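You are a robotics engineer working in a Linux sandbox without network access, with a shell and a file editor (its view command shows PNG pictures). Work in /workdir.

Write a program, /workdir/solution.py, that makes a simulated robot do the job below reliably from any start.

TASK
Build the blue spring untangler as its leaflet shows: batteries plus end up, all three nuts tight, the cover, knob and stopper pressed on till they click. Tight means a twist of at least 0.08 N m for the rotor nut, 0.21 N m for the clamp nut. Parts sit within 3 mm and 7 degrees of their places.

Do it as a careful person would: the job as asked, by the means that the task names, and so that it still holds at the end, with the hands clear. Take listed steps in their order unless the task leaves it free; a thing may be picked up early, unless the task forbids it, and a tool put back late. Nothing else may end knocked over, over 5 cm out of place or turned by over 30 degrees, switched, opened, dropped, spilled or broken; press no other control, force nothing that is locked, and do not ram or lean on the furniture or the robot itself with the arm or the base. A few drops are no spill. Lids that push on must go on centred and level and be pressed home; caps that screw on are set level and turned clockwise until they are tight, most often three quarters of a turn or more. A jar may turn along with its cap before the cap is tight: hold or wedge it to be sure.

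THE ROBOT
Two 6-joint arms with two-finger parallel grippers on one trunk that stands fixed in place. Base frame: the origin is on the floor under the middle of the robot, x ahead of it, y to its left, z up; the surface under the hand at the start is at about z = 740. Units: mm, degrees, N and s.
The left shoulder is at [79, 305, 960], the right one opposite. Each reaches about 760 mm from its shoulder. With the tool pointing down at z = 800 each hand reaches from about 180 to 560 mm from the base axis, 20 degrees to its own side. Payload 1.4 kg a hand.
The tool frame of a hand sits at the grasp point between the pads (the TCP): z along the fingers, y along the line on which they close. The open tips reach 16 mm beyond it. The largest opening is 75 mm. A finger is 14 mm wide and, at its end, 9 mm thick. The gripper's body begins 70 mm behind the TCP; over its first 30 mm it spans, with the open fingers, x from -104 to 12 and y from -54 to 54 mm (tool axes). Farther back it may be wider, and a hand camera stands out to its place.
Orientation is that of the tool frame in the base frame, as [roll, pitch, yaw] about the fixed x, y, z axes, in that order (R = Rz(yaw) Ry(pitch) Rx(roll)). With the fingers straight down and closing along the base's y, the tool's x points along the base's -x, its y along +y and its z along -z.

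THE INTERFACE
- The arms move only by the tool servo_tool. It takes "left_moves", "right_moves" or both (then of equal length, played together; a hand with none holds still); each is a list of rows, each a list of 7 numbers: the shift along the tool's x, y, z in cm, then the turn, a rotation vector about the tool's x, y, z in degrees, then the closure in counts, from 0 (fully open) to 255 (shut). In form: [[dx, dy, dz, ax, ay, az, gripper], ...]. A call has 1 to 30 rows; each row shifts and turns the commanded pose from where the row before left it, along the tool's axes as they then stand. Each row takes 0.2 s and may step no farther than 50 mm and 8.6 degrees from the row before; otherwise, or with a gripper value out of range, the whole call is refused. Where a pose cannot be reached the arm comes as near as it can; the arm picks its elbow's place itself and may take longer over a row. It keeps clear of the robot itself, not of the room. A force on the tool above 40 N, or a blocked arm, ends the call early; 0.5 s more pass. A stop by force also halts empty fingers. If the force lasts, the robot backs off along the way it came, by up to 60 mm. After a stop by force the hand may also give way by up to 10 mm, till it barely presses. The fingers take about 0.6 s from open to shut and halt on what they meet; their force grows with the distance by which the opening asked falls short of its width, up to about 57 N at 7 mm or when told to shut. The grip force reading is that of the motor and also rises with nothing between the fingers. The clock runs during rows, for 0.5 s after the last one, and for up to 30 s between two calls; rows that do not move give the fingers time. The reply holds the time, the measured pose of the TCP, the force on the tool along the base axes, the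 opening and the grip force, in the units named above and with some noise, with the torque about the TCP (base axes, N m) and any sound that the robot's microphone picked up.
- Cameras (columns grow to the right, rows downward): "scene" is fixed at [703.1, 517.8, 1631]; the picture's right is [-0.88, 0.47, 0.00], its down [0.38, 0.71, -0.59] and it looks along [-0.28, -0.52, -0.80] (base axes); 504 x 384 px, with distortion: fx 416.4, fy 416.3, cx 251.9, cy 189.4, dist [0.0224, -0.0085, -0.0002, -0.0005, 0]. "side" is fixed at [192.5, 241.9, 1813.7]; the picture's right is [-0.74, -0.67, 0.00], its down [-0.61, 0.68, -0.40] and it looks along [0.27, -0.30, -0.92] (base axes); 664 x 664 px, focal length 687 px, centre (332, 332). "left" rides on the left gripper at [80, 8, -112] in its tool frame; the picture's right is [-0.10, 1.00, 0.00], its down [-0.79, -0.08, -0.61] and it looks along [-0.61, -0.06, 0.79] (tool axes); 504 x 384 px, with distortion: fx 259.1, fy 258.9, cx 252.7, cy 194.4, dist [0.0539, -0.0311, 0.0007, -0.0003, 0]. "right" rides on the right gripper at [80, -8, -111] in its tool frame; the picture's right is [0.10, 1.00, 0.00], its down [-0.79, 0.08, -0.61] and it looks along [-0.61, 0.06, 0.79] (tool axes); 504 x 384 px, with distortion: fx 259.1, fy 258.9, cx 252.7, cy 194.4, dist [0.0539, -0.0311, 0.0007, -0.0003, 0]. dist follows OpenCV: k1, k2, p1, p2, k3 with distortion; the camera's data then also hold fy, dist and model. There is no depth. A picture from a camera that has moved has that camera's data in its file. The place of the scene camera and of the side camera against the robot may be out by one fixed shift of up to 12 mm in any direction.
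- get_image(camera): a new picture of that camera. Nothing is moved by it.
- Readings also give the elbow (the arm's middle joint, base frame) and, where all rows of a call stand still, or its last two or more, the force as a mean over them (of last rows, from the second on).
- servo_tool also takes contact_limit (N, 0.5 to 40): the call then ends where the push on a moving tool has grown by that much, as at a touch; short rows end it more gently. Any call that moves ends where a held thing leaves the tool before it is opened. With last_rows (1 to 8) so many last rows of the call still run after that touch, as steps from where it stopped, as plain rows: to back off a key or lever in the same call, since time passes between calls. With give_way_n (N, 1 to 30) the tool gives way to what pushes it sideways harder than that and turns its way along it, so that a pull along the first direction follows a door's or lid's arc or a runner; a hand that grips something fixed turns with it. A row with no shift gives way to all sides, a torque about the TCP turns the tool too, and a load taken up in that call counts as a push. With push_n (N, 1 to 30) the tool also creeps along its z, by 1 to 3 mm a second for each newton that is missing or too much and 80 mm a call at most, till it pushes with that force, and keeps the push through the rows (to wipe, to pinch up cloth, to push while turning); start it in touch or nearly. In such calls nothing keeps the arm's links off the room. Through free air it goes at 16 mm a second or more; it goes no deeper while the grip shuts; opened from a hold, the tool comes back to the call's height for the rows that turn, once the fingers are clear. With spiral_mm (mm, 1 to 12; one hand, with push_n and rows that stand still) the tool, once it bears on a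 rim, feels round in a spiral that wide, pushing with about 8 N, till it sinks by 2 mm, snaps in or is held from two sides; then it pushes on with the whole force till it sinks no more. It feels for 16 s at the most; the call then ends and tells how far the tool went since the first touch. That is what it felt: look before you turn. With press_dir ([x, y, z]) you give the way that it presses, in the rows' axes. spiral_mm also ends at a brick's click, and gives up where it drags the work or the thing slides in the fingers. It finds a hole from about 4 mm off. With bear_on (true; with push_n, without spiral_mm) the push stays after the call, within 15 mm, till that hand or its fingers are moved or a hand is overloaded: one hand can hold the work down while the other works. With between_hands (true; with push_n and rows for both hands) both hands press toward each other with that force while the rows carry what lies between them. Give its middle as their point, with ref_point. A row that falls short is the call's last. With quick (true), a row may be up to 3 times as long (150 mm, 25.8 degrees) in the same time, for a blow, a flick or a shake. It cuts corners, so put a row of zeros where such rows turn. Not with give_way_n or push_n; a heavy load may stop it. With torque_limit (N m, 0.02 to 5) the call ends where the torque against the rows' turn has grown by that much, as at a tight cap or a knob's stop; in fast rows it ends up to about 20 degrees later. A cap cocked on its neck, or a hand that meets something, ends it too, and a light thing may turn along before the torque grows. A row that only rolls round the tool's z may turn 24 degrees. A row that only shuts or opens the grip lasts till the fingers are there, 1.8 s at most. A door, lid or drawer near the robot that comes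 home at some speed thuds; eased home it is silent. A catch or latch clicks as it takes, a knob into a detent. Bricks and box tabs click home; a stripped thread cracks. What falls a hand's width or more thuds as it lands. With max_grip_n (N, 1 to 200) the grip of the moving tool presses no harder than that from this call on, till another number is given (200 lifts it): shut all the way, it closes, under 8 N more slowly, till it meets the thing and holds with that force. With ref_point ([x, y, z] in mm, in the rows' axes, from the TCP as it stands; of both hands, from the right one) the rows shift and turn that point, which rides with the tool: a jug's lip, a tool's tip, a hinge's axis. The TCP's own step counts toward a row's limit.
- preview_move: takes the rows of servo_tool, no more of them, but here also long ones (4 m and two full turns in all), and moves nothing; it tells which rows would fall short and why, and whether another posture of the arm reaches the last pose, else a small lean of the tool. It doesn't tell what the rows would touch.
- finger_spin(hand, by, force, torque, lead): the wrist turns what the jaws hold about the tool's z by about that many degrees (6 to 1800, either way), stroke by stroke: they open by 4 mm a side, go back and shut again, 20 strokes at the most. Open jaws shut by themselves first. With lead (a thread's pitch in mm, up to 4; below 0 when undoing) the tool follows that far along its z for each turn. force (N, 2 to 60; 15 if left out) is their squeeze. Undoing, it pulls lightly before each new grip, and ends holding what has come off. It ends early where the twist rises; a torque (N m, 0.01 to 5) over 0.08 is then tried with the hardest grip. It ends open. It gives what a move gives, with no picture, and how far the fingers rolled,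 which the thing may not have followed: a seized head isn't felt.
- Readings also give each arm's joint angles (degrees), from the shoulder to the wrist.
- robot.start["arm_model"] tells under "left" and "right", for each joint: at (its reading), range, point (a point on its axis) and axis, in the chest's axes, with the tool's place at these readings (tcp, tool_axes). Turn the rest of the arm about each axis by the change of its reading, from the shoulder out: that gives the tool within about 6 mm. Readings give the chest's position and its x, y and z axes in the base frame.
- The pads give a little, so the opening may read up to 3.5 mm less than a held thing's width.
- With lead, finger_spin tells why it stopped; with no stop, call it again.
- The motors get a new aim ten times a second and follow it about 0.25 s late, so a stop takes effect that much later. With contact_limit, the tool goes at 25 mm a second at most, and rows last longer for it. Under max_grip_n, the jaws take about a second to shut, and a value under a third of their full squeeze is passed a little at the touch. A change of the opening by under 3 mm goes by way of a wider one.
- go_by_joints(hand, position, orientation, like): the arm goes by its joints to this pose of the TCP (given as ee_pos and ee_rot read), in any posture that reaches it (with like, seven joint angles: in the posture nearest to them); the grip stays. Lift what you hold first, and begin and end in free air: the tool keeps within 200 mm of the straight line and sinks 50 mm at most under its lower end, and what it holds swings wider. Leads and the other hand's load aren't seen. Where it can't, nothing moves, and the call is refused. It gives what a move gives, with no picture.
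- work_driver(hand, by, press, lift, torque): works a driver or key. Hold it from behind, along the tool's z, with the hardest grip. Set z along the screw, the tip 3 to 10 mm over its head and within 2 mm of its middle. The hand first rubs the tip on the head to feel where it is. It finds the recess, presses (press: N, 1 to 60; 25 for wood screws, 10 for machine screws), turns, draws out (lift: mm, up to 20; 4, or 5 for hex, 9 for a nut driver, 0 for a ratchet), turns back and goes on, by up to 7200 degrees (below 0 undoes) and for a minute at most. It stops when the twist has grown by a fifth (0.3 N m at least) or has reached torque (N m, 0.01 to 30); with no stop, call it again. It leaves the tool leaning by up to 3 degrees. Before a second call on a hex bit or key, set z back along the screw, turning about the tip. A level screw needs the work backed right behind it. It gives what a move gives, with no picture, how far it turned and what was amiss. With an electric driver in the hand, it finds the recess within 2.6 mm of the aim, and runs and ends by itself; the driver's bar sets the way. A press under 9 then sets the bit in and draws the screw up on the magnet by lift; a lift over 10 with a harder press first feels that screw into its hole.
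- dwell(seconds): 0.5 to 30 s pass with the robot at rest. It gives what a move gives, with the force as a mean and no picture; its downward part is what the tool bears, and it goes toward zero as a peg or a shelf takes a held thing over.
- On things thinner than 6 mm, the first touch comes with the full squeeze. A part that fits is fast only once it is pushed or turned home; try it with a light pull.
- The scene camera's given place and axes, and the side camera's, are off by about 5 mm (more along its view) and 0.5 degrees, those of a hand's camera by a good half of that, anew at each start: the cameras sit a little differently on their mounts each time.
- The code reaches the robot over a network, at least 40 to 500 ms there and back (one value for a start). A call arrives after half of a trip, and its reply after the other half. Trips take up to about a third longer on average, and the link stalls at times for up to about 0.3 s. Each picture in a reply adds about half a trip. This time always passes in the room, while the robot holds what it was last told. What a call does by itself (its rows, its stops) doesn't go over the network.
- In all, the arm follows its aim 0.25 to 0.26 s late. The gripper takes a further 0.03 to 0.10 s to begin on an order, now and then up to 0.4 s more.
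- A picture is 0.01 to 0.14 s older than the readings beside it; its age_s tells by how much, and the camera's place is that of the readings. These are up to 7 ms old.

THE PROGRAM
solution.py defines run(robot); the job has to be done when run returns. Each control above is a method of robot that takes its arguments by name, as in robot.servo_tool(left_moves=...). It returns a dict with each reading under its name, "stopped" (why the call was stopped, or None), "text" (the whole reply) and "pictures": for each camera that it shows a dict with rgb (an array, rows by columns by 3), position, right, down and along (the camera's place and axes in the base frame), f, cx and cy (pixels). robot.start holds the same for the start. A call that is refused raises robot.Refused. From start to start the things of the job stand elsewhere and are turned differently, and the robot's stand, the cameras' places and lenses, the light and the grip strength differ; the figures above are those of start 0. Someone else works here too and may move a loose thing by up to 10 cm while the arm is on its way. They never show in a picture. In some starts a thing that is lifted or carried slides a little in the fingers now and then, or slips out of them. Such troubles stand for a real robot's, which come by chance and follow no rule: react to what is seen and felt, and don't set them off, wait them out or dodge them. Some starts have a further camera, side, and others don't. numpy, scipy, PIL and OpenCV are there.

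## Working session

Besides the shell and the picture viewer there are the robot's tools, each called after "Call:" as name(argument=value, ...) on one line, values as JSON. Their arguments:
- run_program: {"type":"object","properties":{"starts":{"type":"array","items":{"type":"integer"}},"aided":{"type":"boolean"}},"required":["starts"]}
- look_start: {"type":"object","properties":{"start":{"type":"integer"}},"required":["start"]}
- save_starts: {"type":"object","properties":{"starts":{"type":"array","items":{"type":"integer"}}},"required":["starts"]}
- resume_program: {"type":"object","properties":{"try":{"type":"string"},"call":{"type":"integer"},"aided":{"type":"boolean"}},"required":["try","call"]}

Start 0 reads:
time_s: 0.0
left_ee_pos: [305.0, 381.5, 972.6]
left_ee_rot: [179.0, -1.3, 180.0]
left_wrist_force: [-0.4, 0.1, -0.1]
left_ft_torque: [0.01, -0.02, -0.02]
left_width: 74.8
left_grasp_force: 0.0
left_joint angles: [-15.0, 7.0, 0.0, 99.0, 74.9, 91.3, -15.0]
left_elbow: [112.4, 314.7, 1223.3]
right_ee_pos: [299.6, -259.8, 1015.9]
right_ee_rot: [179.1, 1.3, -179.9]
right_wrist_force: [0.6, 0.8, 0.9]
right_ft_torque: [-0.03, 0.0, -0.02]
right_width: 75.2
right_grasp_force: 0.1
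right_joint angles: [7.6, 2.2, 0.0, 94.0, 82.4, 89.2, 7.5]
right_elbow: [89.6, -297.7, 1223.4]
chest position: [0.2, -0.0, 959.9]
chest axes: [[1.0, 0.0, 0.0], [0.0, 1.0, 0.0], [0.0, 0.0, 1.0]]
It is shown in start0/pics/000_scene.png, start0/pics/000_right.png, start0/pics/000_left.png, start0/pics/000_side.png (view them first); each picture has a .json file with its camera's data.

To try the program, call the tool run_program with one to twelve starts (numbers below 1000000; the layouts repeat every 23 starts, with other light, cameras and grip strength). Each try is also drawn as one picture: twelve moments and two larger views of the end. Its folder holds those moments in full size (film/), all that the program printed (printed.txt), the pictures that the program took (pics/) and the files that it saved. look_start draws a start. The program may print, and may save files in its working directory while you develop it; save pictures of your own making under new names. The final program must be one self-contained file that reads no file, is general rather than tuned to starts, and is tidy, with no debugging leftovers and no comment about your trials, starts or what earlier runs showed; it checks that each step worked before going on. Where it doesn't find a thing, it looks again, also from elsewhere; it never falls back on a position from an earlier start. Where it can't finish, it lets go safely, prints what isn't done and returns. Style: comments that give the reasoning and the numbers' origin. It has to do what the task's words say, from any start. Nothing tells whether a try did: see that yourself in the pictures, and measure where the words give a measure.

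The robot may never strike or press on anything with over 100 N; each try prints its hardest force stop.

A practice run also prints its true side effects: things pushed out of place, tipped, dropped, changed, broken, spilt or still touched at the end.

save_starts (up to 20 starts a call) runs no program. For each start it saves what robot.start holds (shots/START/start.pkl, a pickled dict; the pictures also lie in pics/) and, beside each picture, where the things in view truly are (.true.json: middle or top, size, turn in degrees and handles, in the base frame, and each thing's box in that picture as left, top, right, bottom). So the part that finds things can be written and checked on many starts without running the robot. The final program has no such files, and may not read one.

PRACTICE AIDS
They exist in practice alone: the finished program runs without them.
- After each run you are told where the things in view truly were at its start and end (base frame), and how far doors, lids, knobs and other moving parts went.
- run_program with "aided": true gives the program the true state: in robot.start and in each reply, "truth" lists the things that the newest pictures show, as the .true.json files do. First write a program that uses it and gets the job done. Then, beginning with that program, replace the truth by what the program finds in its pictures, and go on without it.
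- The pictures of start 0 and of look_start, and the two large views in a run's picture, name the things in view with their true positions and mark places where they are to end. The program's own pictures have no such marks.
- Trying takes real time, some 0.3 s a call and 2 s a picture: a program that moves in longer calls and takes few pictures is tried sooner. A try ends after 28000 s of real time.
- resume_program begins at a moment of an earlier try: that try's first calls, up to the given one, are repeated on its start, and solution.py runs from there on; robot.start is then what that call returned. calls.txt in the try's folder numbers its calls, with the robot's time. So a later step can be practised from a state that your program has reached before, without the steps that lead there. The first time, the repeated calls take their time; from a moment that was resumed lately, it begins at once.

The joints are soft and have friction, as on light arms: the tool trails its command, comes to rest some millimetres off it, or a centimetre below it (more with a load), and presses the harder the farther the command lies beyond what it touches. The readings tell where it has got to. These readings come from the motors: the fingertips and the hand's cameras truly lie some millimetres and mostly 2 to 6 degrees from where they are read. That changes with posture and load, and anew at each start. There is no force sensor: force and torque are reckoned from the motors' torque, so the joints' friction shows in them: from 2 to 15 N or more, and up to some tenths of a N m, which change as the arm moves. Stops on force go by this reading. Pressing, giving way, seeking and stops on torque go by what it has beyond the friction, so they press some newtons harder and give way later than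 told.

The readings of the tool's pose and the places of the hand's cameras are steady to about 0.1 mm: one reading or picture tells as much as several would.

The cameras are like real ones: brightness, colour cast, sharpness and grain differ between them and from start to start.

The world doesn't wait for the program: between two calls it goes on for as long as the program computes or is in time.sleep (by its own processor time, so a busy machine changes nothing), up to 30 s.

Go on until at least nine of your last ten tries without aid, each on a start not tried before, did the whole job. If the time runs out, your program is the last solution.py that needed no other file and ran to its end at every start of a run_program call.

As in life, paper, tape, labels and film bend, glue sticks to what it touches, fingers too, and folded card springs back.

```bash
cd /workdir; ls -laR . | head -50; cat start0/pics/*.json; nproc; free -g; python3 -c "import cv2, scipy, numpy; print(cv2.__version__, scipy.__version__, numpy.__version__)"
```

```text
.:
total 16
drwxr-xr-x  4 agent agent 4096 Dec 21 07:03 .
drwxr-xr-x 22 root  root  4096 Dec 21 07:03 ..
drwxr-xr-x  2 agent agent 4096 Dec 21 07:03 pics
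drwxr-xr-x  3 agent agent 4096 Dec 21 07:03 start0

./pics:
total 8
drwxr-xr-x 2 agent agent 4096 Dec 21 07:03 .
drwxr-xr-x 4 agent agent 4096 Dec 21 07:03 ..

./start0:
total 12
drwxr-xr-x 3 agent agent 4096 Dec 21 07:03 .
drwxr-xr-x 4 agent agent 4096 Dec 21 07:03 ..
drwxr-xr-x 2 agent agent 4096 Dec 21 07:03 pics

./start0/pics:
total 1476
drwxr-xr-x 2 agent agent   4096 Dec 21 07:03 .
drwxr-xr-x 3 agent agent   4096 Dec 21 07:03 ..
-rw-r--r-- 1 agent agent    274 Jan  1  1970 000_left.json
-rw-r--r-- 1 agent agent 232409 Jan  1  1970 000_left.png
-rw-r--r-- 1 agent agent    275 Jan  1  1970 000_right.json
-rw-r--r-- 1 agent agent 272311 Jan  1  1970 000_right.png
-rw-r--r-- 1 agent agent    274 Jan  1  1970 000_scene.json
-rw-r--r-- 1 agent agent 304161 Jan  1  1970 000_scene.png
-rw-r--r-- 1 agent agent    196 Jan  1  1970 000_side.json
-rw-r--r-- 1 agent agent 668898 Jan  1  1970 000_side.png
{"position": [227.6, 388.4, 1086.1], "right": [0.0964, 0.9952, 0.0153], "down": [0.8005, -0.0867, 0.5931], "along": [0.5916, -0.045, -0.805], "f": 259.1, "cx": 252.7, "cy": 194.4, "fy": 258.9, "dist": [0.0539, -0.0311, 0.0007, -0.0003, 0], "model": "radial", "age_s": 0.054}{"position": [216.7, -269.2, 1124.8], "right": [-0.1007, 0.9948, 0.0135], "down": [0.7722, 0.0697, 0.6315], "along": [0.6273, 0.074, -0.7753], "f": 259.1, "cx": 252.7, "cy": 194.4, "fy": 258.9, "dist": [0.0539, -0.0311, 0.0007, -0.0003, 0], "model": "radial", "age_s": 0.041}{"position": [703.1, 517.8, 1631.0], "right": [-0.8821, 0.471, 0.0], "down": [0.3787, 0.7092, -0.5947], "along": [-0.2801, -0.5246, -0.804], "f": 416.4, "cx": 251.9, "cy": 189.4, "fy": 416.3, "dist": [0.0224, -0.0085, -0.0002, -0.0005, 0], "model": "radial", "age_s": 0.112}{"position": [192.5, 241.9, 1813.7], "right": [-0.743, -0.6693, 0.0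], "down": [-0.6139, 0.6816, -0.3981], "along": [0.2664, -0.2958, -0.9173], "f": 686.7, "cx": 332.0, "cy": 332.0, "age_s": 0.098}2
               total        used        free      shared  buff/cache   available
Mem:               3           0           3           0           0           3
Swap:              0           0           0
4.12.0 1.16.1 2.3.5
```

View /workdir/start0/pics/000_scene.png

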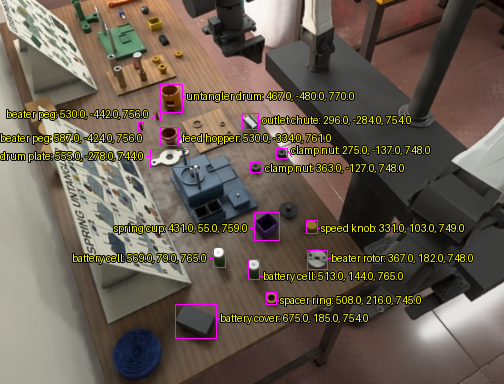

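View /workdir/start0/pics/000_right.png

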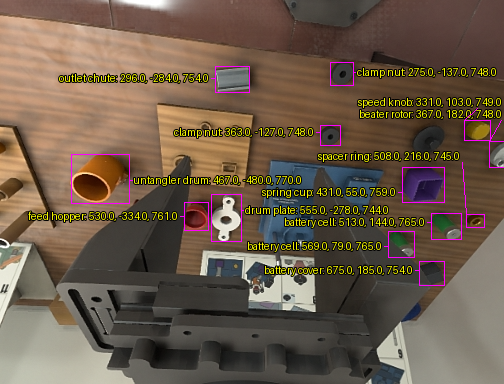

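View /workdir/start0/pics/000_left.png

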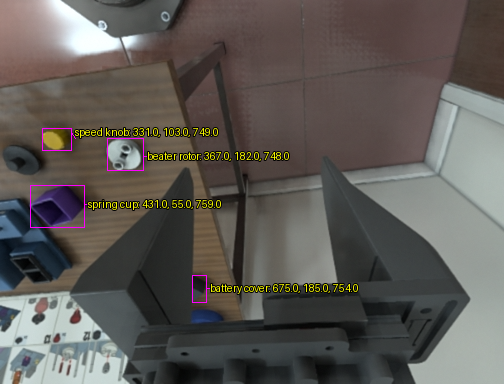

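View /workdir/start0/pics/000_side.png

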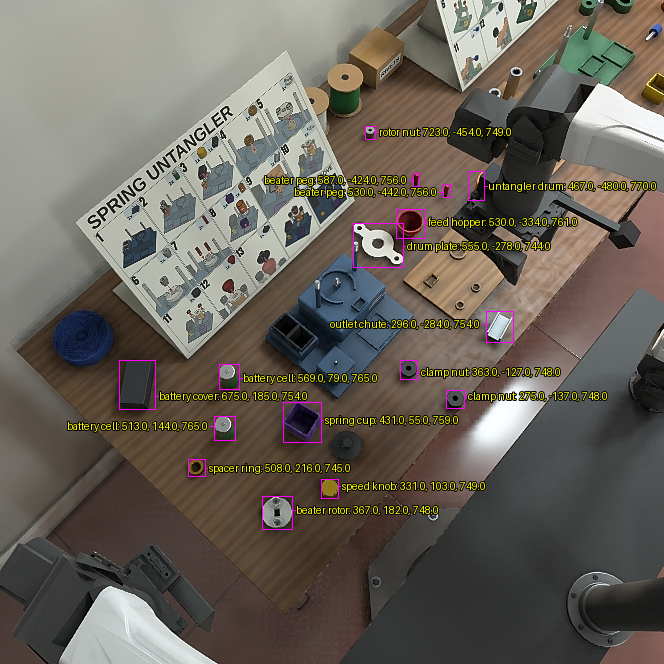

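Call:
save_starts(starts=[0,1,2,3,4,5,6,7,8,9,10,11,12,13,14,15,16,17,18,19])

```text
shots/0: start.pkl, pics/000_scene.true.json, pics/000_right.true.json, pics/000_left.true.json, pics/000_side.true.json
shots/1: start.pkl, pics/000_scene.true.json, pics/000_right.true.json, pics/000_left.true.json, pics/000_side.true.json
shots/2: start.pkl, pics/000_scene.true.json, pics/000_right.true.json, pics/000_left.true.json, pics/000_side.true.json
shots/3: start.pkl, pics/000_scene.true.json, pics/000_right.true.json, pics/000_left.true.json, pics/000_side.true.json
shots/4: start.pkl, pics/000_scene.true.json, pics/000_right.true.json, pics/000_left.true.json, pics/000_side.true.json
shots/5: start.pkl, pics/000_scene.true.json, pics/000_right.true.json, pics/000_left.true.json, pics/000_side.true.json
shots/6: start.pkl, pics/000_scene.true.json, pics/000_right.true.json, pics/000_left.true.json, pics/000_side.true.json
shots/7: start.pkl, pics/000_scene.true.json, pics/000_right.true.json, pics/000_left.true.json, pics/000_side.true.json
shots/8: start.pkl, pics/000_scene.true.json, pics/000_right.true.json, pics/000_left.true.json, pics/000_side.true.json
shots/9: start.pkl, pics/000_scene.true.json, pics/000_right.true.json, pics/000_left.true.json, pics/000_side.true.json
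shots/10: start.pkl, pics/000_scene.true.json, pics/000_right.true.json, pics/000_left.true.json, pics/000_side.true.json
shots/11: start.pkl, pics/000_scene.true.json, pics/000_right.true.json, pics/000_left.true.json, pics/000_side.true.json
shots/12: start.pkl, pics/000_scene.true.json, pics/000_right.true.json, pics/000_left.true.json, pics/000_side.true.json
shots/13: start.pkl, pics/000_scene.true.json, pics/000_right.true.json, pics/000_left.true.json, pics/000_side.true.json
shots/14: start.pkl, pics/000_scene.true.json, pics/000_right.true.json, pics/000_left.true.json, pics/000_side.true.json
shots/15: start.pkl, pics/000_scene.true.json, pics/000_right.true.json, pics/000_left.true.json, pics/000_side.true.json
shots/16: start.pkl, pics/000_scene.true.json, pics/000_right.true.json, pics/000_left.true.json, pics/000_side.true.json
shots/17: start.pkl, pics/000_scene.true.json, pics/000_right.true.json, pics/000_left.true.json, pics/000_side.true.json
shots/18: start.pkl, pics/000_scene.true.json, pics/000_right.true.json, pics/000_left.true.json, pics/000_side.true.json
shots/19: start.pkl, pics/000_scene.true.json, pics/000_right.true.json, pics/000_left.true.json, pics/000_side.true.json
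```

Call:
look_start(start=1)

```text
time_s: 0.0
left_ee_pos: [278.0, 443.4, 973.2]
left_ee_rot: [180.0, -0.3, -179.7]
left_wrist_force: [0.2, -0.8, 0.1]
left_ft_torque: [0.0, -0.03, 0.0]
left_width: 75.2
left_grasp_force: 0.0
left_joint angles: [-28.6, 6.1, 0.0, 99.8, 74.4, 90.2, -28.4]
left_elbow: [101.8, 319.1, 1224.3]
right_ee_pos: [341.5, -198.2, 974.9]
right_ee_rot: [-179.5, 0.0, -179.9]
right_wrist_force: [0.1, -0.8, -0.2]
right_ft_torque: [0.04, 0.0, 0.0]
right_width: 74.7
right_grasp_force: 0.1
right_joint angles: [17.6, 15.3, 0.0, 88.4, 76.5, 90.5, 17.5]
right_elbow: [145.1, -274.6, 1215.3]
chest position: [-0.1, 0.1, 959.9]
chest axes: [[1.0, 0.0, 0.0], [0.0, 1.0, 0.0], [0.0, 0.0, 1.0]]
pictures: runs/002_start1/pics/000_scene.png, runs/002_start1/pics/000_right.png, runs/002_start1/pics/000_left.png, runs/002_start1/pics/000_side.png
```

Call:
save_starts(starts=[20,21,22,23,24,25,26,27,28,29,30,31,32,33,34,35,36,37,38,39])

```text
shots/20: start.pkl, pics/000_scene.true.json, pics/000_right.true.json, pics/000_left.true.json, pics/000_side.true.json
shots/21: start.pkl, pics/000_scene.true.json, pics/000_right.true.json, pics/000_left.true.json, pics/000_side.true.json
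shots/22: start.pkl, pics/000_scene.true.json, pics/000_right.true.json, pics/000_left.true.json, pics/000_side.true.json
shots/23: start.pkl, pics/000_scene.true.json, pics/000_right.true.json, pics/000_left.true.json, pics/000_side.true.json
shots/24: start.pkl, pics/000_scene.true.json, pics/000_right.true.json, pics/000_left.true.json, pics/000_side.true.json
shots/25: start.pkl, pics/000_scene.true.json, pics/000_right.true.json, pics/000_left.true.json, pics/000_side.true.json
shots/26: start.pkl, pics/000_scene.true.json, pics/000_right.true.json, pics/000_left.true.json, pics/000_side.true.json
shots/27: start.pkl, pics/000_scene.true.json, pics/000_right.true.json, pics/000_left.true.json, pics/000_side.true.json
shots/28: start.pkl, pics/000_scene.true.json, pics/000_right.true.json, pics/000_left.true.json, pics/000_side.true.json
shots/29: start.pkl, pics/000_scene.true.json, pics/000_right.true.json, pics/000_left.true.json, pics/000_side.true.json
shots/30: start.pkl, pics/000_scene.true.json, pics/000_right.true.json, pics/000_left.true.json, pics/000_side.true.json
shots/31: start.pkl, pics/000_scene.true.json, pics/000_right.true.json, pics/000_left.true.json, pics/000_side.true.json
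shots/32: start.pkl, pics/000_scene.true.json, pics/000_right.true.json, pics/000_left.true.json, pics/000_side.true.json
shots/33: start.pkl, pics/000_scene.true.json, pics/000_right.true.json, pics/000_left.true.json, pics/000_side.true.json
shots/34: start.pkl, pics/000_scene.true.json, pics/000_right.true.json, pics/000_left.true.json, pics/000_side.true.json
shots/35: start.pkl, pics/000_scene.true.json, pics/000_right.true.json, pics/000_left.true.json, pics/000_side.true.json
shots/36: start.pkl, pics/000_scene.true.json, pics/000_right.true.json, pics/000_left.true.json, pics/000_side.true.json
shots/37: start.pkl, pics/000_scene.true.json, pics/000_right.true.json, pics/000_left.true.json, pics/000_side.true.json
shots/38: start.pkl, pics/000_scene.true.json, pics/000_right.true.json, pics/000_left.true.json, pics/000_side.true.json
shots/39: start.pkl, pics/000_scene.true.json, pics/000_right.true.json, pics/000_left.true.json, pics/000_side.true.json
```

```bash
cd /workdir; ls -R shots/0; cat shots/0/pics/000_side.true.json; echo; python3 -c "
import pickle
d=pickle.load(open('shots/0/start.pkl','rb'))
for k,v in d.items():
    if k=='pictures':
        for c,p in v.items(): print(c,{a:(b if a!='rgb' else b.shape) for a,b in p.items()})
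    else: print(k,':',v)
"
```

```text
shots/0:
pics
start.pkl

shots/0/pics:
000_left.json
000_left.png
000_left.true.json
000_right.json
000_right.png
000_right.true.json
000_scene.json
000_scene.png
000_scene.true.json
000_side.json
000_side.png
000_side.true.json
{"time_s": 0.0, "things": [{"name": "battery cell", "centre": [569.0, 79.0, 765.0], "size": [25.0, 25.0, 50.0], "yaw": -48.0, "tilt": 0, "foot_top_z": [740.0, 790.0], "box": [219, 364, 239, 389]}, {"name": "beater peg", "centre": [530.0, -442.0, 756.0], "size": [9.0, 9.0, 32.0], "yaw": 145.0, "tilt": 0, "foot_top_z": [740.0, 772.0], "box": [443, 184, 450, 197]}, {"name": "battery cell", "centre": [513.0, 144.0, 765.0], "size": [25.0, 25.0, 50.0], "yaw": 168.0, "tilt": 0, "foot_top_z": [740.0, 790.0], "box": [214, 416, 235, 440]}, {"name": "beater peg", "centre": [587.0, -424.0, 756.0], "size": [9.0, 9.0, 32.0], "yaw": 83.0, "tilt": 0, "foot_top_z": [740.0, 772.0], "box": [413, 173, 419, 186]}, {"name": "spacer ring", "centre": [508.0, 216.0, 745.0], "size": [24.0, 24.0, 10.0], "yaw": 103.0, "tilt": 0, "foot_top_z": [740.0, 750.0], "box": [188, 459, 205, 476]}, {"name": "beater rotor", "centre": [367.0, 182.0, 748.0], "size": [46.0, 45.0, 16.0], "yaw": 138.0, "tilt": 0, "foot_top_z": [740.0, 756.0], "box": [262, 496, 292, 529]}, {"name": "untangler drum", "centre": [467.0, -480.0, 770.0], "size": [54.0, 58.0, 60.0], "yaw": 150.0, "tilt": 0, "foot_top_z": [740.0, 800.0], "box": [468, 171, 484, 200]}, {"name": "outlet chute", "centre": [296.0, -284.0, 754.0], "size": [26.0, 43.0, 29.0], "yaw": -169.0, "tilt": 0, "foot_top_z": [740.0, 769.0], "box": [486, 311, 513, 342]}, {"name": "spring cup", "centre": [431.0, 55.0, 759.0], "size": [46.0, 42.0, 38.0], "yaw": 11.0, "tilt": 0, "foot_top_z": [740.0, 778.0], "box":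 [283, 402, 321, 442]}, {"name": "drum plate", "centre": [555.0, -278.0, 744.0], "size": [112.0, 56.0, 9.0], "yaw": -2.0, "tilt": 0, "foot_top_z": [740.0, 749.0], "box": [353, 223, 403, 267]}, {"name": "feed hopper", "centre": [530.0, -334.0, 761.0], "size": [47.0, 47.0, 42.0], "yaw": -129.0, "tilt": 0, "foot_top_z": [740.0, 782.0], "box": [396, 209, 424, 238]}, {"name": "battery cover", "centre": [675.0, 185.0, 754.0], "size": [40.0, 73.0, 28.0], "yaw": -142.0, "tilt": 0, "foot_top_z": [740.0, 768.0], "box": [119, 360, 155, 409]}, {"name": "speed knob", "centre": [331.0, 103.0, 749.0], "size": [26.0, 26.0, 18.0], "yaw": 79.0, "tilt": 0, "foot_top_z": [740.0, 757.0], "box": [321, 479, 338, 498]}, {"name": "rotor nut", "centre": [723.0, -454.0, 749.0], "size": [18.0, 18.0, 18.0], "yaw": -96.0, "tilt": 0, "foot_top_z": [740.0, 758.0], "box": [365, 126, 375, 139]}, {"name": "clamp nut", "centre": [363.0, -127.0, 748.0], "size": [28.0, 28.0, 17.0], "yaw": 13.0, "tilt": 0, "foot_top_z": [740.0, 757.0], "box": [400, 360, 417, 379]}, {"name": "clamp nut", "centre": [275.0, -137.0, 748.0], "size": [28.0, 28.0, 17.0], "yaw": 101.0, "tilt": 0, "foot_top_z": [740.0, 757.0], "box": [446, 390, 464, 408]}]}
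stopped : None
text : time_s: 0.0
left_ee_pos: [305.0, 381.5, 972.6]
left_ee_rot: [179.0, -1.3, 180.0]
left_wrist_force: [-0.4, 0.1, -0.1]
left_ft_torque: [0.01, -0.02, -0.02]
left_width: 74.8
left_grasp_force: 0.0
left_joint angles: [-15.0, 7.0, 0.0, 99.0, 74.9, 91.3, -15.0]
left_elbow: [112.4, 314.7, 1223.3]
right_ee_pos: [299.6, -259.8, 1015.9]
right_ee_rot: [179.1, 1.3, -179.9]
right_wrist_force: [0.6, 0.8, 0.9]
right_ft_torque: [-0.03, 0.0, -0.02]
right_width: 75.2
right_grasp_force: 0.1
right_joint angles: [7.6, 2.2, 0.0, 94.0, 82.4, 89.2, 7.5]
right_elbow: [89.6, -297.7, 1223.4]
chest position: [0.2, -0.0, 959.9]
chest axes: [[1.0, 0.0, 0.0], [0.0, 1.0, 0.0], [0.0, 0.0, 1.0]]
time_s : 0.0
left_ee_pos : [305.0, 381.5, 972.6]
left_ee_rot : [179.0, -1.3, 180.0]
left_wrist_force : [-0.4, 0.1, -0.1]
left_ft_torque : [0.01, -0.02, -0.02]
left_width : 74.8
left_grasp_force : 0.0
left_joint angles : [-15.0, 7.0, 0.0, 99.0, 74.9, 91.3, -15.0]
left_elbow : [112.4, 314.7, 1223.3]
right_ee_pos : [299.6, -259.8, 1015.9]
right_ee_rot : [179.1, 1.3, -179.9]
right_wrist_force : [0.6, 0.8, 0.9]
right_ft_torque : [-0.03, 0.0, -0.02]
right_width : 75.2
right_grasp_force : 0.1
right_joint angles : [7.6, 2.2, 0.0, 94.0, 82.4, 89.2, 7.5]
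right_elbow : [89.6, -297.7, 1223.4]
chest position : [0.2, -0.0, 959.9]
chest axes : [[1.0, 0.0, 0.0], [0.0, 1.0, 0.0], [0.0, 0.0, 1.0]]
scene {'position': array([ 703.1,  517.8, 1631. ]), 'right': array([-0.8821,  0.471 ,  0.    ]), 'down': array([ 0.3787,  0.7092, -0.5947]), 'along': array([-0.2801, -0.5246, -0.804 ]), 'f': 416.4, 'cx': 251.9, 'cy': 189.4, 'fy': 416.3, 'dist': array([ 0.0224, -0.0085, -0.0002, -0.0005,  0.    ]), 'model': 'radial', 'age_s': 0.112, 'rgb': (384, 504, 3)}
right {'position': array([ 216.7, -269.2, 1124.8]), 'right': array([-0.1007,  0.9948,  0.0135]), 'down': array([0.7722, 0.0697, 0.6315]), 'along': array([ 0.6273,  0.074 , -0.7753]), 'f': 259.1, 'cx': 252.7, 'cy': 194.4, 'fy': 258.9, 'dist': array([ 0.0539, -0.0311,  0.0007, -0.0003,  0.    ]), 'model': 'radial', 'age_s': 0.041, 'rgb': (384, 504, 3)}
left {'position': array([ 227.6,  388.4, 1086.1]), 'right': array([0.0964, 0.9952, 0.0153]), 'down': array([ 0.8005, -0.0867,  0.5931]), 'along': array([ 0.5916, -0.045 , -0.805 ]), 'f': 259.1, 'cx': 252.7, 'cy': 194.4, 'fy': 258.9, 'dist': array([ 0.0539, -0.0311,  0.0007, -0.0003,  0.    ]), 'model': 'radial', 'age_s': 0.054, 'rgb': (384, 504, 3)}
side {'position': array([ 192.5,  241.9, 1813.7]), 'right': array([-0.743 , -0.6693,  0.    ]), 'down': array([-0.6139,  0.6816, -0.3981]), 'along': array([ 0.2664, -0.2958, -0.9173]), 'f': 686.7, 'cx': 332.0, 'cy': 332.0, 'age_s': 0.098, 'rgb': (664, 664, 3)}
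arm_model : {'left': {'at': [-15.02, 7.03, 0.0, 99.01, 74.93, 91.32, -15.0], 'range': [[-148.0, 173.0], [-88.0, 118.0], [0.0, 0.0], [2.0, 175.0], [-88.0, 88.0], [2.0, 178.0], [-118.0, 118.0]], 'point': [[60.0, 300.0, -40.9], [79.3, 305.2, 0.0], [79.3, 305.2, 0.0], [110.6, 313.5, 262.0], [354.0, 378.9, 252.0], [390.9, 388.8, 177.3], [352.0, 379.2, 142.7]], 'axis': [[0.0, 0.0, -1.0], [-0.2592, 0.9658, 0.0], [0.0, 0.0, 0.0], [-0.2592, 0.9658, 0.0], [-0.2592, 0.9658, 0.0], [0.9657, 0.2592, -0.0169], [0.0223, -0.0179, 0.9996]], 'slides': [False, False, False, False, False, False, False], 'tcp': [305.1, 381.5, 12.7], 'tool_axes': [[-0.9998, -0.0004, 0.0223], [0.0, 0.9998, 0.0179], [-0.0223, 0.0179, -0.9996]]}, 'right': {'at': [7.61, 2.2, 0.0, 93.99, 82.36, 89.23, 7.52], 'range': [[-148.0, 173.0], [-88.0, 118.0], [0.0, 0.0], [2.0, 175.0], [-88.0, 88.0], [2.0, 178.0], [-118.0, 118.0]], 'point': [[60.0, -300.0, -40.9], [79.8, -297.3, 0.0], [79.8, -297.3, 0.0], [89.8, -296.0, 263.8], [337.7, -262.9, 297.1], [378.7, -257.4, 224.1], [340.4, -262.0, 187.8]], 'axis': [[0.0, 0.0, 1.0], [-0.1325, 0.9912, 0.0], [0.0, 0.0, 0.0], [-0.1325, 0.9912, 0.0], [-0.1325, 0.9912, 0.0], [-0.9909, -0.1325, -0.0254], [0.0234, 0.0166, -0.9996]], 'slides': [False, False, False, False, False, False, False], 'tcp': [299.5, -259.9, 55.8], 'tool_axes': [[-0.9997, -0.0017, -0.0235], [-0.0021, 0.9999, 0.0166], [0.0234, 0.0166, -0.9996]]}}
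```

View /workdir/runs/002_start1/pics/000_side.png

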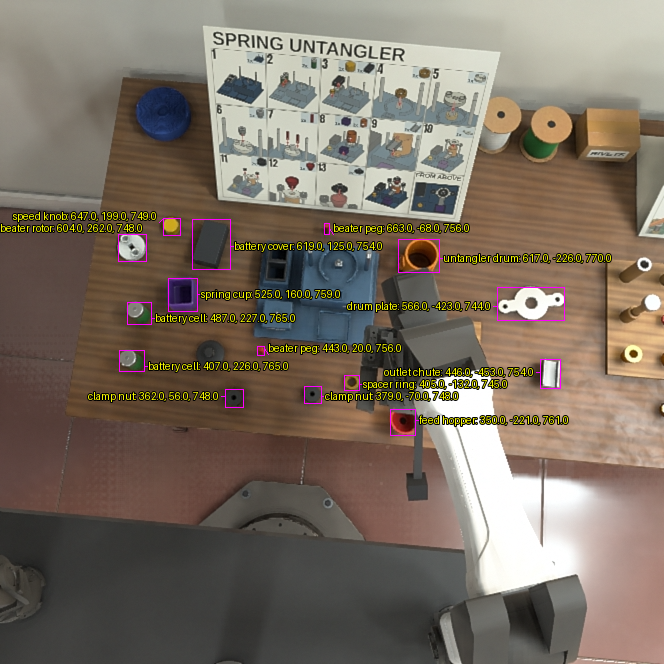

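```bash
cd /workdir; mkdir -p v; cat > /workdir/t1.py <<'E'
import json,glob,pickle,numpy as np,cv2
for s in range(0,40):
    d=pickle.load(open(f'shots/{s}/start.pkl','rb'))
    th={}
    for f in glob.glob(f'shots/{s}/pics/*.true.json'):
        for t in json.load(open(f))['things']:
            th[(t['name'],tuple(t['centre']))]=t
    print(s,list(d['pictures'].keys()),len(th), d['left_ee_pos'], d['right_ee_pos'])
    if s<24:
        print('   ', '; '.join(f"{k[0]} {k[1][0]:.0f},{k[1][1]:.0f},{k[1][2]:.0f} y{t['yaw']:.0f} t{t['tilt']}" for k,t in sorted(th.items())))
E
python3 t1.py
python3 -c "
import cv2
im=cv2.imread('shots/1/pics/000_side.png')
cv2.imwrite('v/a.png',cv2.resize(im[20:240,190:510],None,fx=5,fy=5,interpolation=cv2.INTER_CUBIC))
im=cv2.imread('shots/0/pics/000_side.png')
cv2.imwrite('v/b.png',cv2.resize(im[150:540,170:540],None,fx=4,fy=4,interpolation=cv2.INTER_CUBIC))
"
```

```text
0 ['scene', 'right', 'left', 'side'] 16 [305.0, 381.5, 972.6] [299.6, -259.8, 1015.9]
    battery cell 513,144,765 y168 t0; battery cell 569,79,765 y-48 t0; battery cover 675,185,754 y-142 t0; beater peg 530,-442,756 y145 t0; beater peg 587,-424,756 y83 t0; beater rotor 367,182,748 y138 t0; clamp nut 275,-137,748 y101 t0; clamp nut 363,-127,748 y13 t0; drum plate 555,-278,744 y-2 t0; feed hopper 530,-334,761 y-129 t0; outlet chute 296,-284,754 y-169 t0; rotor nut 723,-454,749 y-96 t0; spacer ring 508,216,745 y103 t0; speed knob 331,103,749 y79 t0; spring cup 431,55,759 y11 t0; untangler drum 467,-480,770 y150 t0
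1 ['scene', 'right', 'left', 'side'] 16 [278.0, 443.4, 973.2] [341.5, -198.2, 974.9]
    battery cell 407,226,765 y-92 t0; battery cell 487,227,765 y127 t0; battery cover 619,125,754 y-99 t0; beater peg 443,20,756 y110 t0; beater peg 663,-68,756 y144 t0; beater rotor 604,262,748 y-137 t0; clamp nut 362,56,748 y14 t0; clamp nut 379,-70,748 y157 t0; drum plate 566,-423,744 y103 t0; feed hopper 350,-221,761 y7 t0; outlet chute 446,-453,754 y86 t0; rotor nut 448,-226,758 y57 t0; spacer ring 405,-132,745 y-99 t0; speed knob 647,199,749 y-171 t0; spring cup 525,160,759 y-172 t0; untangler drum 617,-226,770 y175 t0
2 ['scene', 'right', 'left', 'side'] 16 [304.3, 388.4, 973.5] [295.2, -310.9, 974.6]
    battery cell 313,110,765 y-9 t0; battery cell 561,133,765 y-85 t0; battery cover 562,39,754 y-85 t0; beater peg 293,-452,756 y176 t0; beater peg 571,-413,756 y75 t0; beater rotor 621,231,748 y-85 t0; clamp nut 365,73,748 y-91 t0; clamp nut 375,-5,748 y-35 t0; drum plate 571,-289,744 y89 t0; feed hopper 326,-206,761 y90 t0; outlet chute 421,51,754 y-68 t0; rotor nut 432,-458,749 y-135 t0; spacer ring 368,-124,745 y-18 t0; speed knob 302,-3,749 y-138 t0; spring cup 423,153,759 y35 t0; untangler drum 709,-426,770 y-72 t0
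3 ['scene', 'right', 'left', 'side'] 16 [257.8, 474.9, 974.7] [305.6, -135.4, 1013.0]
    battery cell 565,294,765 y125 t0; battery cell 727,306,765 y84 t0; battery cover 606,201,754 y-38 t0; beater peg 337,-291,756 y64 t0; beater peg 368,89,756 y-174 t0; beater rotor 524,360,748 y55 t0; clamp nut 313,182,748 y-68 t0; clamp nut 626,-9,748 y67 t0; drum plate 558,-242,744 y-97 t0; feed hopper 535,-342,761 y91 t0; outlet chute 291,-201,754 y135 t0; rotor nut 346,-63,749 y-29 t0; spacer ring 516,213,745 y-5 t0; speed knob 677,328,749 y-163 t0; spring cup 460,181,759 y94 t0; untangler drum 593,-128,770 y-175 t0
4 ['scene', 'right', 'left', 'side'] 16 [264.4, 466.0, 972.6] [306.0, -133.6, 975.4]
    battery cell 442,278,765 y30 t0; battery cell 569,259,765 y178 t0; battery cover 336,52,754 y-177 t0; beater peg 602,-128,765 y125 t3; beater peg 634,-251,756 y61 t0; beater rotor 343,339,748 y-66 t0; clamp nut 301,-78,748 y-129 t0; clamp nut 585,350,748 y-103 t0; drum plate 566,-128,744 y13 t0; feed hopper 377,-266,761 y-91 t0; outlet chute 292,-145,754 y-170 t0; rotor nut 355,142,749 y177 t0; spacer ring 687,367,745 y-161 t0; speed knob 366,203,749 y169 t0; spring cup 569,421,759 y-164 t0; untangler drum 548,-226,770 y60 t0
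5 ['scene', 'right', 'left', 'side'] 16 [270.5, 448.1, 972.7] [248.8, -475.9, 972.6]
    battery cell 452,262,765 y-110 t0; battery cell 630,332,765 y-33 t0; battery cover 624,256,754 y-165 t0; beater peg 551,-245,756 y-118 t0; beater peg 683,-276,744 y147 t90; beater rotor 375,277,748 y-179 t0; clamp nut 347,79,748 y155 t0; clamp nut 390,14,748 y20 t0; drum plate 668,-235,744 y146 t0; feed hopper 515,-235,757 y-2 t69; outlet chute 601,-143,754 y-119 t0; rotor nut 405,105,749 y147 t0; spacer ring 707,393,745 y136 t0; speed knob 403,188,749 y-48 t0; spring cup 515,313,759 y118 t0; untangler drum 511,-302,770 y-164 t0
6 ['scene', 'right', 'left', 'side'] 16 [297.1, 151.5, 1000.4] [309.8, -122.7, 972.7]
    battery cell 503,243,765 y-78 t0; battery cell 516,422,765 y-54 t0; battery cover 345,178,754 y-122 t0; beater peg 390,100,756 y-45 t0; beater peg 447,-36,756 y15 t0; beater rotor 713,370,748 y178 t0; clamp nut 359,3,748 y-88 t0; clamp nut 556,260,748 y75 t0; drum plate 691,-281,744 y-98 t0; feed hopper 548,-89,761 y-98 t0; outlet chute 302,-246,754 y-151 t0; rotor nut 676,-177,749 y169 t0; spacer ring 328,301,745 y125 t0; speed knob 304,-28,749 y-147 t0; spring cup 424,329,759 y3 t0; untangler drum 448,-247,770 y69 t0
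7 ['scene', 'right', 'left', 'side'] 16 [256.0, 474.9, 1027.3] [313.5, -112.7, 975.7]
    battery cell 558,231,765 y-170 t0; battery cell 673,392,765 y40 t0; battery cover 463,385,754 y-136 t0; beater peg 280,181,756 y2 t0; beater peg 587,-91,756 y158 t0; beater rotor 449,296,748 y84 t0; clamp nut 328,159,748 y-15 t0; clamp nut 362,212,748 y104 t0; drum plate 541,-215,744 y-94 t0; feed hopper 377,-260,761 y-176 t0; outlet chute 313,-3,754 y106 t0; rotor nut 308,46,749 y36 t0; spacer ring 355,330,745 y-20 t0; speed knob 625,86,749 y146 t0; spring cup 587,318,759 y-33 t0; untangler drum 652,-199,770 y113 t0
8 ['scene', 'right', 'left', 'side'] 16 [268.0, 452.0, 972.7] [342.4, -197.0, 975.5]
    battery cell 520,176,765 y-67 t0; battery cell 591,128,765 y170 t0; battery cover 602,216,754 y-158 t0; beater peg 339,-342,756 y-53 t0; beater peg 559,-246,756 y-94 t0; beater rotor 469,309,748 y75 t0; clamp nut 296,-126,748 y124 t0; clamp nut 367,143,748 y15 t0; drum plate 559,-164,744 y2 t0; feed hopper 468,-407,761 y-105 t0; outlet chute 330,-29,754 y53 t0; rotor nut 613,-91,749 y61 t0; spacer ring 415,247,745 y156 t0; speed knob 674,257,749 y172 t0; spring cup 357,259,759 y-82 t0; untangler drum 545,-323,770 y-49 t0
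9 ['scene', 'right', 'left', 'side'] 16 [320.4, 105.7, 975.5] [292.4, -161.2, 1010.4]
    battery cell 328,108,765 y101 t0; battery cell 452,330,765 y87 t0; battery cover 552,406,754 y-170 t0; beater peg 323,211,756 y89 t0; beater peg 544,-48,756 y158 t0; beater rotor 667,399,748 y-108 t0; clamp nut 366,20,748 y75 t0; clamp nut 390,-232,748 y-7 t0; drum plate 629,-278,744 y-174 t0; feed hopper 548,-116,761 y-98 t0; outlet chute 414,-179,763 y-86 t0; rotor nut 372,119,749 y-168 t0; spacer ring 379,227,745 y109 t0; speed knob 533,241,749 y-131 t0; spring cup 381,329,759 y-114 t0; untangler drum 658,-175,770 y109 t0
10 ['scene', 'right', 'left', 'side'] 16 [280.0, 434.9, 971.6] [240.1, -488.1, 973.4]
    battery cell 558,131,765 y-36 t0; battery cell 593,191,765 y-99 t0; battery cover 345,-31,754 y32 t0; beater peg 464,-180,756 y78 t0; beater peg 614,-436,756 y-112 t0; beater rotor 412,188,748 y-146 t0; clamp nut 291,-217,748 y-137 t0; clamp nut 350,43,748 y-16 t0; drum plate 570,-239,744 y0 t0; feed hopper 504,-205,758 y62 t68; outlet chute 458,-398,754 y-82 t0; rotor nut 354,-121,749 y-109 t0; spacer ring 311,218,745 y-64 t0; speed knob 494,176,749 y-125 t0; spring cup 403,111,759 y-5 t0; untangler drum 646,-326,770 y51 t0
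11 ['scene', 'right', 'left', 'side'] 16 [297.0, 400.0, 971.9] [326.9, -222.7, 974.9]
    battery cell 531,88,765 y66 t0; battery cell 584,49,765 y-170 t0; battery cover 355,-124,754 y-15 t0; beater peg 503,-306,756 y-34 t0; beater peg 626,-206,756 y-43 t0; beater rotor 525,183,748 y145 t0; clamp nut 297,-267,748 y166 t0; clamp nut 306,25,748 y-24 t0; drum plate 578,-289,744 y2 t0; feed hopper 371,-294,770 y116 t0; outlet chute 407,-446,754 y-9 t0; rotor nut 515,-488,749 y-80 t0; spacer ring 457,215,745 y-32 t0; speed knob 726,212,749 y10 t0; spring cup 418,71,759 y102 t0; untangler drum 584,-386,770 y106 t0
12 ['scene', 'right', 'left', 'side'] 16 [157.1, 537.4, 973.9] [274.9, 19.2, 975.7]
    battery cell 541,451,765 y165 t0; battery cell 598,505,765 y-40 t0; battery cover 699,615,754 y128 t0; beater peg 296,316,756 y-131 t0; beater peg 347,332,756 y5 t0; beater rotor 536,668,748 y138 t0; clamp nut 356,219,748 y-19 t0; clamp nut 363,273,748 y128 t0; drum plate 579,122,744 y2 t0; feed hopper 294,130,761 y24 t0; outlet chute 378,-63,754 y46 t0; rotor nut 511,40,749 y97 t0; spacer ring 590,571,745 y76 t0; speed knob 456,456,749 y1 t0; spring cup 616,376,759 y-90 t0; untangler drum 484,-59,770 y40 t0
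13 ['scene', 'right', 'left', 'side'] 16 [239.2, 488.0, 1004.9] [282.3, -435.2, 1018.6]
    battery cell 545,251,765 y-17 t0; battery cell 569,392,765 y-174 t0; battery cover 425,260,754 y-21 t0; beater peg 522,-62,765 y111 t2; beater peg 596,-154,756 y59 t0; beater rotor 385,346,748 y-109 t0; clamp nut 340,6,748 y23 t0; clamp nut 344,412,748 y-180 t0; drum plate 551,-67,744 y4 t0; feed hopper 439,-260,761 y-64 t0; outlet chute 306,200,754 y34 t0; rotor nut 419,-53,758 y130 t0; spacer ring 653,371,745 y-65 t0; speed knob 489,415,749 y33 t0; spring cup 604,294,759 y-170 t0; untangler drum 526,-169,770 y-72 t0
14 ['scene', 'right', 'left', 'side'] 16 [308.4, 245.3, 974.1] [271.1, -17.9, 976.5]
    battery cell 470,553,765 y37 t0; battery cell 553,495,765 y95 t0; battery cover 441,445,754 y-111 t0; beater peg 359,194,756 y-29 t0; beater peg 398,232,756 y32 t0; beater rotor 632,619,748 y172 t0; clamp nut 475,-65,748 y166 t0; clamp nut 549,589,748 y127 t0; drum plate 681,-37,744 y24 t0; feed hopper 296,133,761 y-18 t0; outlet chute 629,-16,753 y-30 t69; rotor nut 322,269,749 y128 t0; spacer ring 624,304,745 y154 t0; speed knob 317,350,749 y-45 t0; spring cup 340,449,759 y22 t0; untangler drum 595,114,770 y-64 t0
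15 ['scene', 'right', 'left', 'side'] 16 [303.8, 140.2, 1003.6] [302.1, -143.1, 975.2]
    battery cell 294,123,765 y54 t0; battery cell 456,385,765 y-141 t0; battery cover 604,354,754 y-96 t0; beater peg 447,-281,756 y46 t0; beater peg 552,-133,756 y-115 t0; beater rotor 349,326,748 y-179 t0; clamp nut 313,194,748 y82 t0; clamp nut 320,0,748 y94 t0; drum plate 575,-71,744 y-3 t0; feed hopper 517,-117,757 y52 t69; outlet chute 312,-176,754 y24 t0; rotor nut 361,63,749 y147 t0; spacer ring 410,341,745 y9 t0; speed knob 291,246,749 y174 t0; spring cup 485,324,759 y-3 t0; untangler drum 565,-207,770 y131 t0
16 ['scene', 'right', 'left', 'side'] 16 [277.2, 439.0, 972.7] [245.8, -481.5, 973.3]
    battery cell 560,314,765 y-107 t0; battery cell 694,405,765 y173 t0; battery cover 393,257,754 y161 t0; beater peg 317,-261,756 y140 t0; beater peg 479,-38,756 y-173 t0; beater rotor 541,254,748 y-69 t0; clamp nut 315,296,748 y27 t0; clamp nut 522,-117,748 y-100 t0; drum plate 473,-284,744 y164 t0; feed hopper 580,-184,761 y-149 t0; outlet chute 321,11,754 y172 t0; rotor nut 446,-189,758 y66 t0; spacer ring 583,399,745 y-179 t0; speed knob 376,88,749 y-25 t0; spring cup 308,116,759 y43 t0; untangler drum 729,-173,770 y168 t0
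17 ['scene', 'right', 'left', 'side'] 16 [279.8, 433.7, 971.0] [331.9, -213.4, 974.9]
    battery cell 432,275,765 y5 t0; battery cell 597,187,765 y8 t0; battery cover 567,81,754 y-99 t0; beater peg 362,-195,756 y-76 t0; beater peg 442,-263,765 y-80 t0; beater rotor 745,256,748 y120 t0; clamp nut 429,-130,748 y89 t0; clamp nut 488,86,748 y-40 t0; drum plate 605,-232,744 y12 t0; feed hopper 330,-322,761 y151 t0; outlet chute 645,-425,754 y-178 t0; rotor nut 411,-397,749 y15 t0; spacer ring 420,57,745 y-57 t0; speed knob 367,101,749 y-102 t0; spring cup 375,198,759 y165 t0; untangler drum 548,-411,770 y179 t0
18 ['scene', 'right', 'left', 'side'] 16 [275.1, 15.6, 975.2] [314.6, -332.8, 1012.4]
    battery cell 428,136,765 y-47 t0; battery cell 546,144,765 y-35 t0; battery cover 574,37,754 y-102 t0; beater peg 298,-267,756 y21 t0; beater peg 572,-396,756 y-56 t0; beater rotor 370,23,748 y-177 t0; clamp nut 312,-48,748 y-52 t0; clamp nut 616,-176,748 y-115 t0; drum plate 587,-276,744 y-16 t0; feed hopper 505,-274,761 y10 t0; outlet chute 460,-447,754 y-45 t0; rotor nut 378,-123,749 y79 t0; spacer ring 483,69,745 y-33 t0; speed knob 368,-200,749 y-155 t0; spring cup 313,132,759 y-59 t0; untangler drum 583,-481,770 y-34 t0
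19 ['scene', 'right', 'left', 'side'] 16 [314.7, 108.3, 975.7] [283.4, -174.8, 1023.0]
    battery cell 519,159,765 y-132 t0; battery cell 664,259,765 y117 t0; battery cover 601,205,754 y-91 t0; beater peg 415,-345,756 y-44 t0; beater peg 622,-231,756 y27 t0; beater rotor 493,262,748 y-83 t0; clamp nut 323,32,748 y40 t0; clamp nut 354,-57,748 y157 t0; drum plate 588,-181,744 y-6 t0; feed hopper 671,-297,761 y21 t0; outlet chute 446,-413,754 y-150 t0; rotor nut 455,-334,749 y4 t0; spacer ring 386,300,745 y115 t0; speed knob 580,316,749 y49 t0; spring cup 316,206,759 y76 t0; untangler drum 547,-274,770 y-177 t0
20 ['scene', 'right', 'left', 'side'] 16 [312.4, 124.5, 975.0] [317.8, -109.3, 975.3]
    battery cell 306,294,765 y-170 t0; battery cell 460,292,765 y140 t0; battery cover 446,231,754 y103 t0; beater peg 439,-256,756 y-57 t0; beater peg 618,-128,756 y177 t0; beater rotor 563,285,748 y-30 t0; clamp nut 300,-7,748 y-86 t0; clamp nut 369,250,748 y-13 t0; drum plate 564,-66,744 y-9 t0; feed hopper 498,-170,761 y-149 t0; outlet chute 471,-309,754 y-126 t0; rotor nut 286,95,749 y-49 t0; spacer ring 437,350,745 y-37 t0; speed knob 324,174,749 y-174 t0; spring cup 561,365,759 y-94 t0; untangler drum 601,-220,770 y132 t0
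21 ['scene', 'right', 'left', 'side'] 16 [285.5, 425.7, 971.1] [293.6, -157.9, 975.3]
    battery cell 334,120,765 y-16 t0; battery cell 476,326,765 y52 t0; battery cover 320,324,754 y122 t0; beater peg 449,-336,756 y-154 t0; beater peg 563,-294,756 y48 t0; beater rotor 558,230,748 y-67 t0; clamp nut 311,219,748 y36 t0; clamp nut 326,-117,748 y16 t0; drum plate 564,-225,744 y16 t0; feed hopper 576,-230,770 y-65 t0; outlet chute 306,-216,754 y131 t0; rotor nut 338,-72,749 y-13 t0; spacer ring 497,160,745 y-124 t0; speed knob 561,131,749 y-66 t0; spring cup 642,243,759 y93 t0; untangler drum 524,-352,770 y180 t0
22 ['scene', 'right', 'left', 'side'] 16 [279.5, 433.9, 973.3] [241.3, -488.2, 1014.4]
    battery cell 468,313,765 y-137 t0; battery cell 586,133,765 y-77 t0; battery cover 393,157,754 y18 t0; beater peg 324,-213,756 y96 t0; beater peg 507,-293,756 y-21 t0; beater rotor 684,318,748 y102 t0; clamp nut 267,-38,748 y57 t0; clamp nut 373,-105,748 y-10 t0; drum plate 558,-197,744 y-6 t0; feed hopper 534,-191,770 y-153 t0; outlet chute 371,-348,754 y-108 t0; rotor nut 359,-47,749 y-93 t0; spacer ring 330,229,745 y-83 t0; speed knob 328,139,749 y138 t0; spring cup 494,148,759 y17 t0; untangler drum 548,-379,770 y160 t0
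23 ['scene', 'right', 'left', 'side'] 16 [303.9, 381.2, 972.9] [193.1, -527.7, 976.4]
    battery cell 513,144,765 y168 t0; battery cell 569,79,765 y-48 t0; battery cover 675,185,754 y-142 t0; beater peg 530,-442,756 y145 t0; beater peg 587,-424,756 y83 t0; beater rotor 367,182,748 y138 t0; clamp nut 275,-137,748 y101 t0; clamp nut 363,-127,748 y13 t0; drum plate 555,-278,744 y-2 t0; feed hopper 530,-334,761 y-129 t0; outlet chute 296,-284,754 y-169 t0; rotor nut 723,-454,749 y-96 t0; spacer ring 508,216,745 y103 t0; speed knob 331,103,749 y79 t0; spring cup 431,55,759 y11 t0; untangler drum 467,-480,770 y150 t0
24 ['scene', 'right', 'left', 'side'] 16 [275.2, 444.1, 973.6] [297.3, -143.7, 974.5]
25 ['scene', 'right', 'left', 'side'] 16 [274.6, 15.0, 976.2] [295.1, -263.7, 974.8]
26 ['scene', 'right', 'left', 'side'] 16 [362.0, 219.3, 975.7] [253.9, -99.2, 1016.2]
27 ['scene', 'right', 'left', 'side'] 16 [262.4, 463.6, 1024.6] [311.0, -121.4, 975.5]
28 ['scene', 'right', 'left', 'side'] 16 [313.6, 112.6, 975.6] [368.6, -207.2, 973.6]
29 ['scene', 'right', 'left', 'side'] 16 [261.7, 467.1, 973.8] [258.9, -87.5, 1006.1]
30 ['scene', 'right', 'left', 'side'] 16 [253.3, 471.3, 1010.8] [309.9, -122.6, 975.1]
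31 ['scene', 'right', 'left', 'side'] 16 [268.8, 452.8, 1022.5] [367.3, -211.8, 975.6]
32 ['scene', 'right', 'left', 'side'] 16 [273.8, 446.4, 973.0] [337.9, -204.2, 975.3]
33 ['scene', 'right', 'left', 'side'] 16 [313.4, 121.5, 975.1] [240.2, -488.3, 972.9]
34 ['scene', 'right', 'left', 'side'] 16 [298.6, 400.9, 972.0] [309.7, -245.5, 1000.3]
35 ['scene', 'right', 'left', 'side'] 16 [279.9, 415.5, 1020.1] [272.6, 7.6, 976.5]
36 ['scene', 'right', 'left', 'side'] 16 [298.1, 150.9, 975.6] [319.8, -98.7, 975.8]
37 ['scene', 'right', 'left', 'side'] 16 [293.3, 263.6, 1032.8] [272.0, -0.3, 977.2]
38 ['scene', 'right', 'left', 'side'] 16 [258.0, 462.7, 993.4] [318.1, -99.2, 975.4]
39 ['scene', 'right', 'left', 'side'] 16 [322.1, 97.4, 974.8] [336.9, -205.1, 975.2]
```

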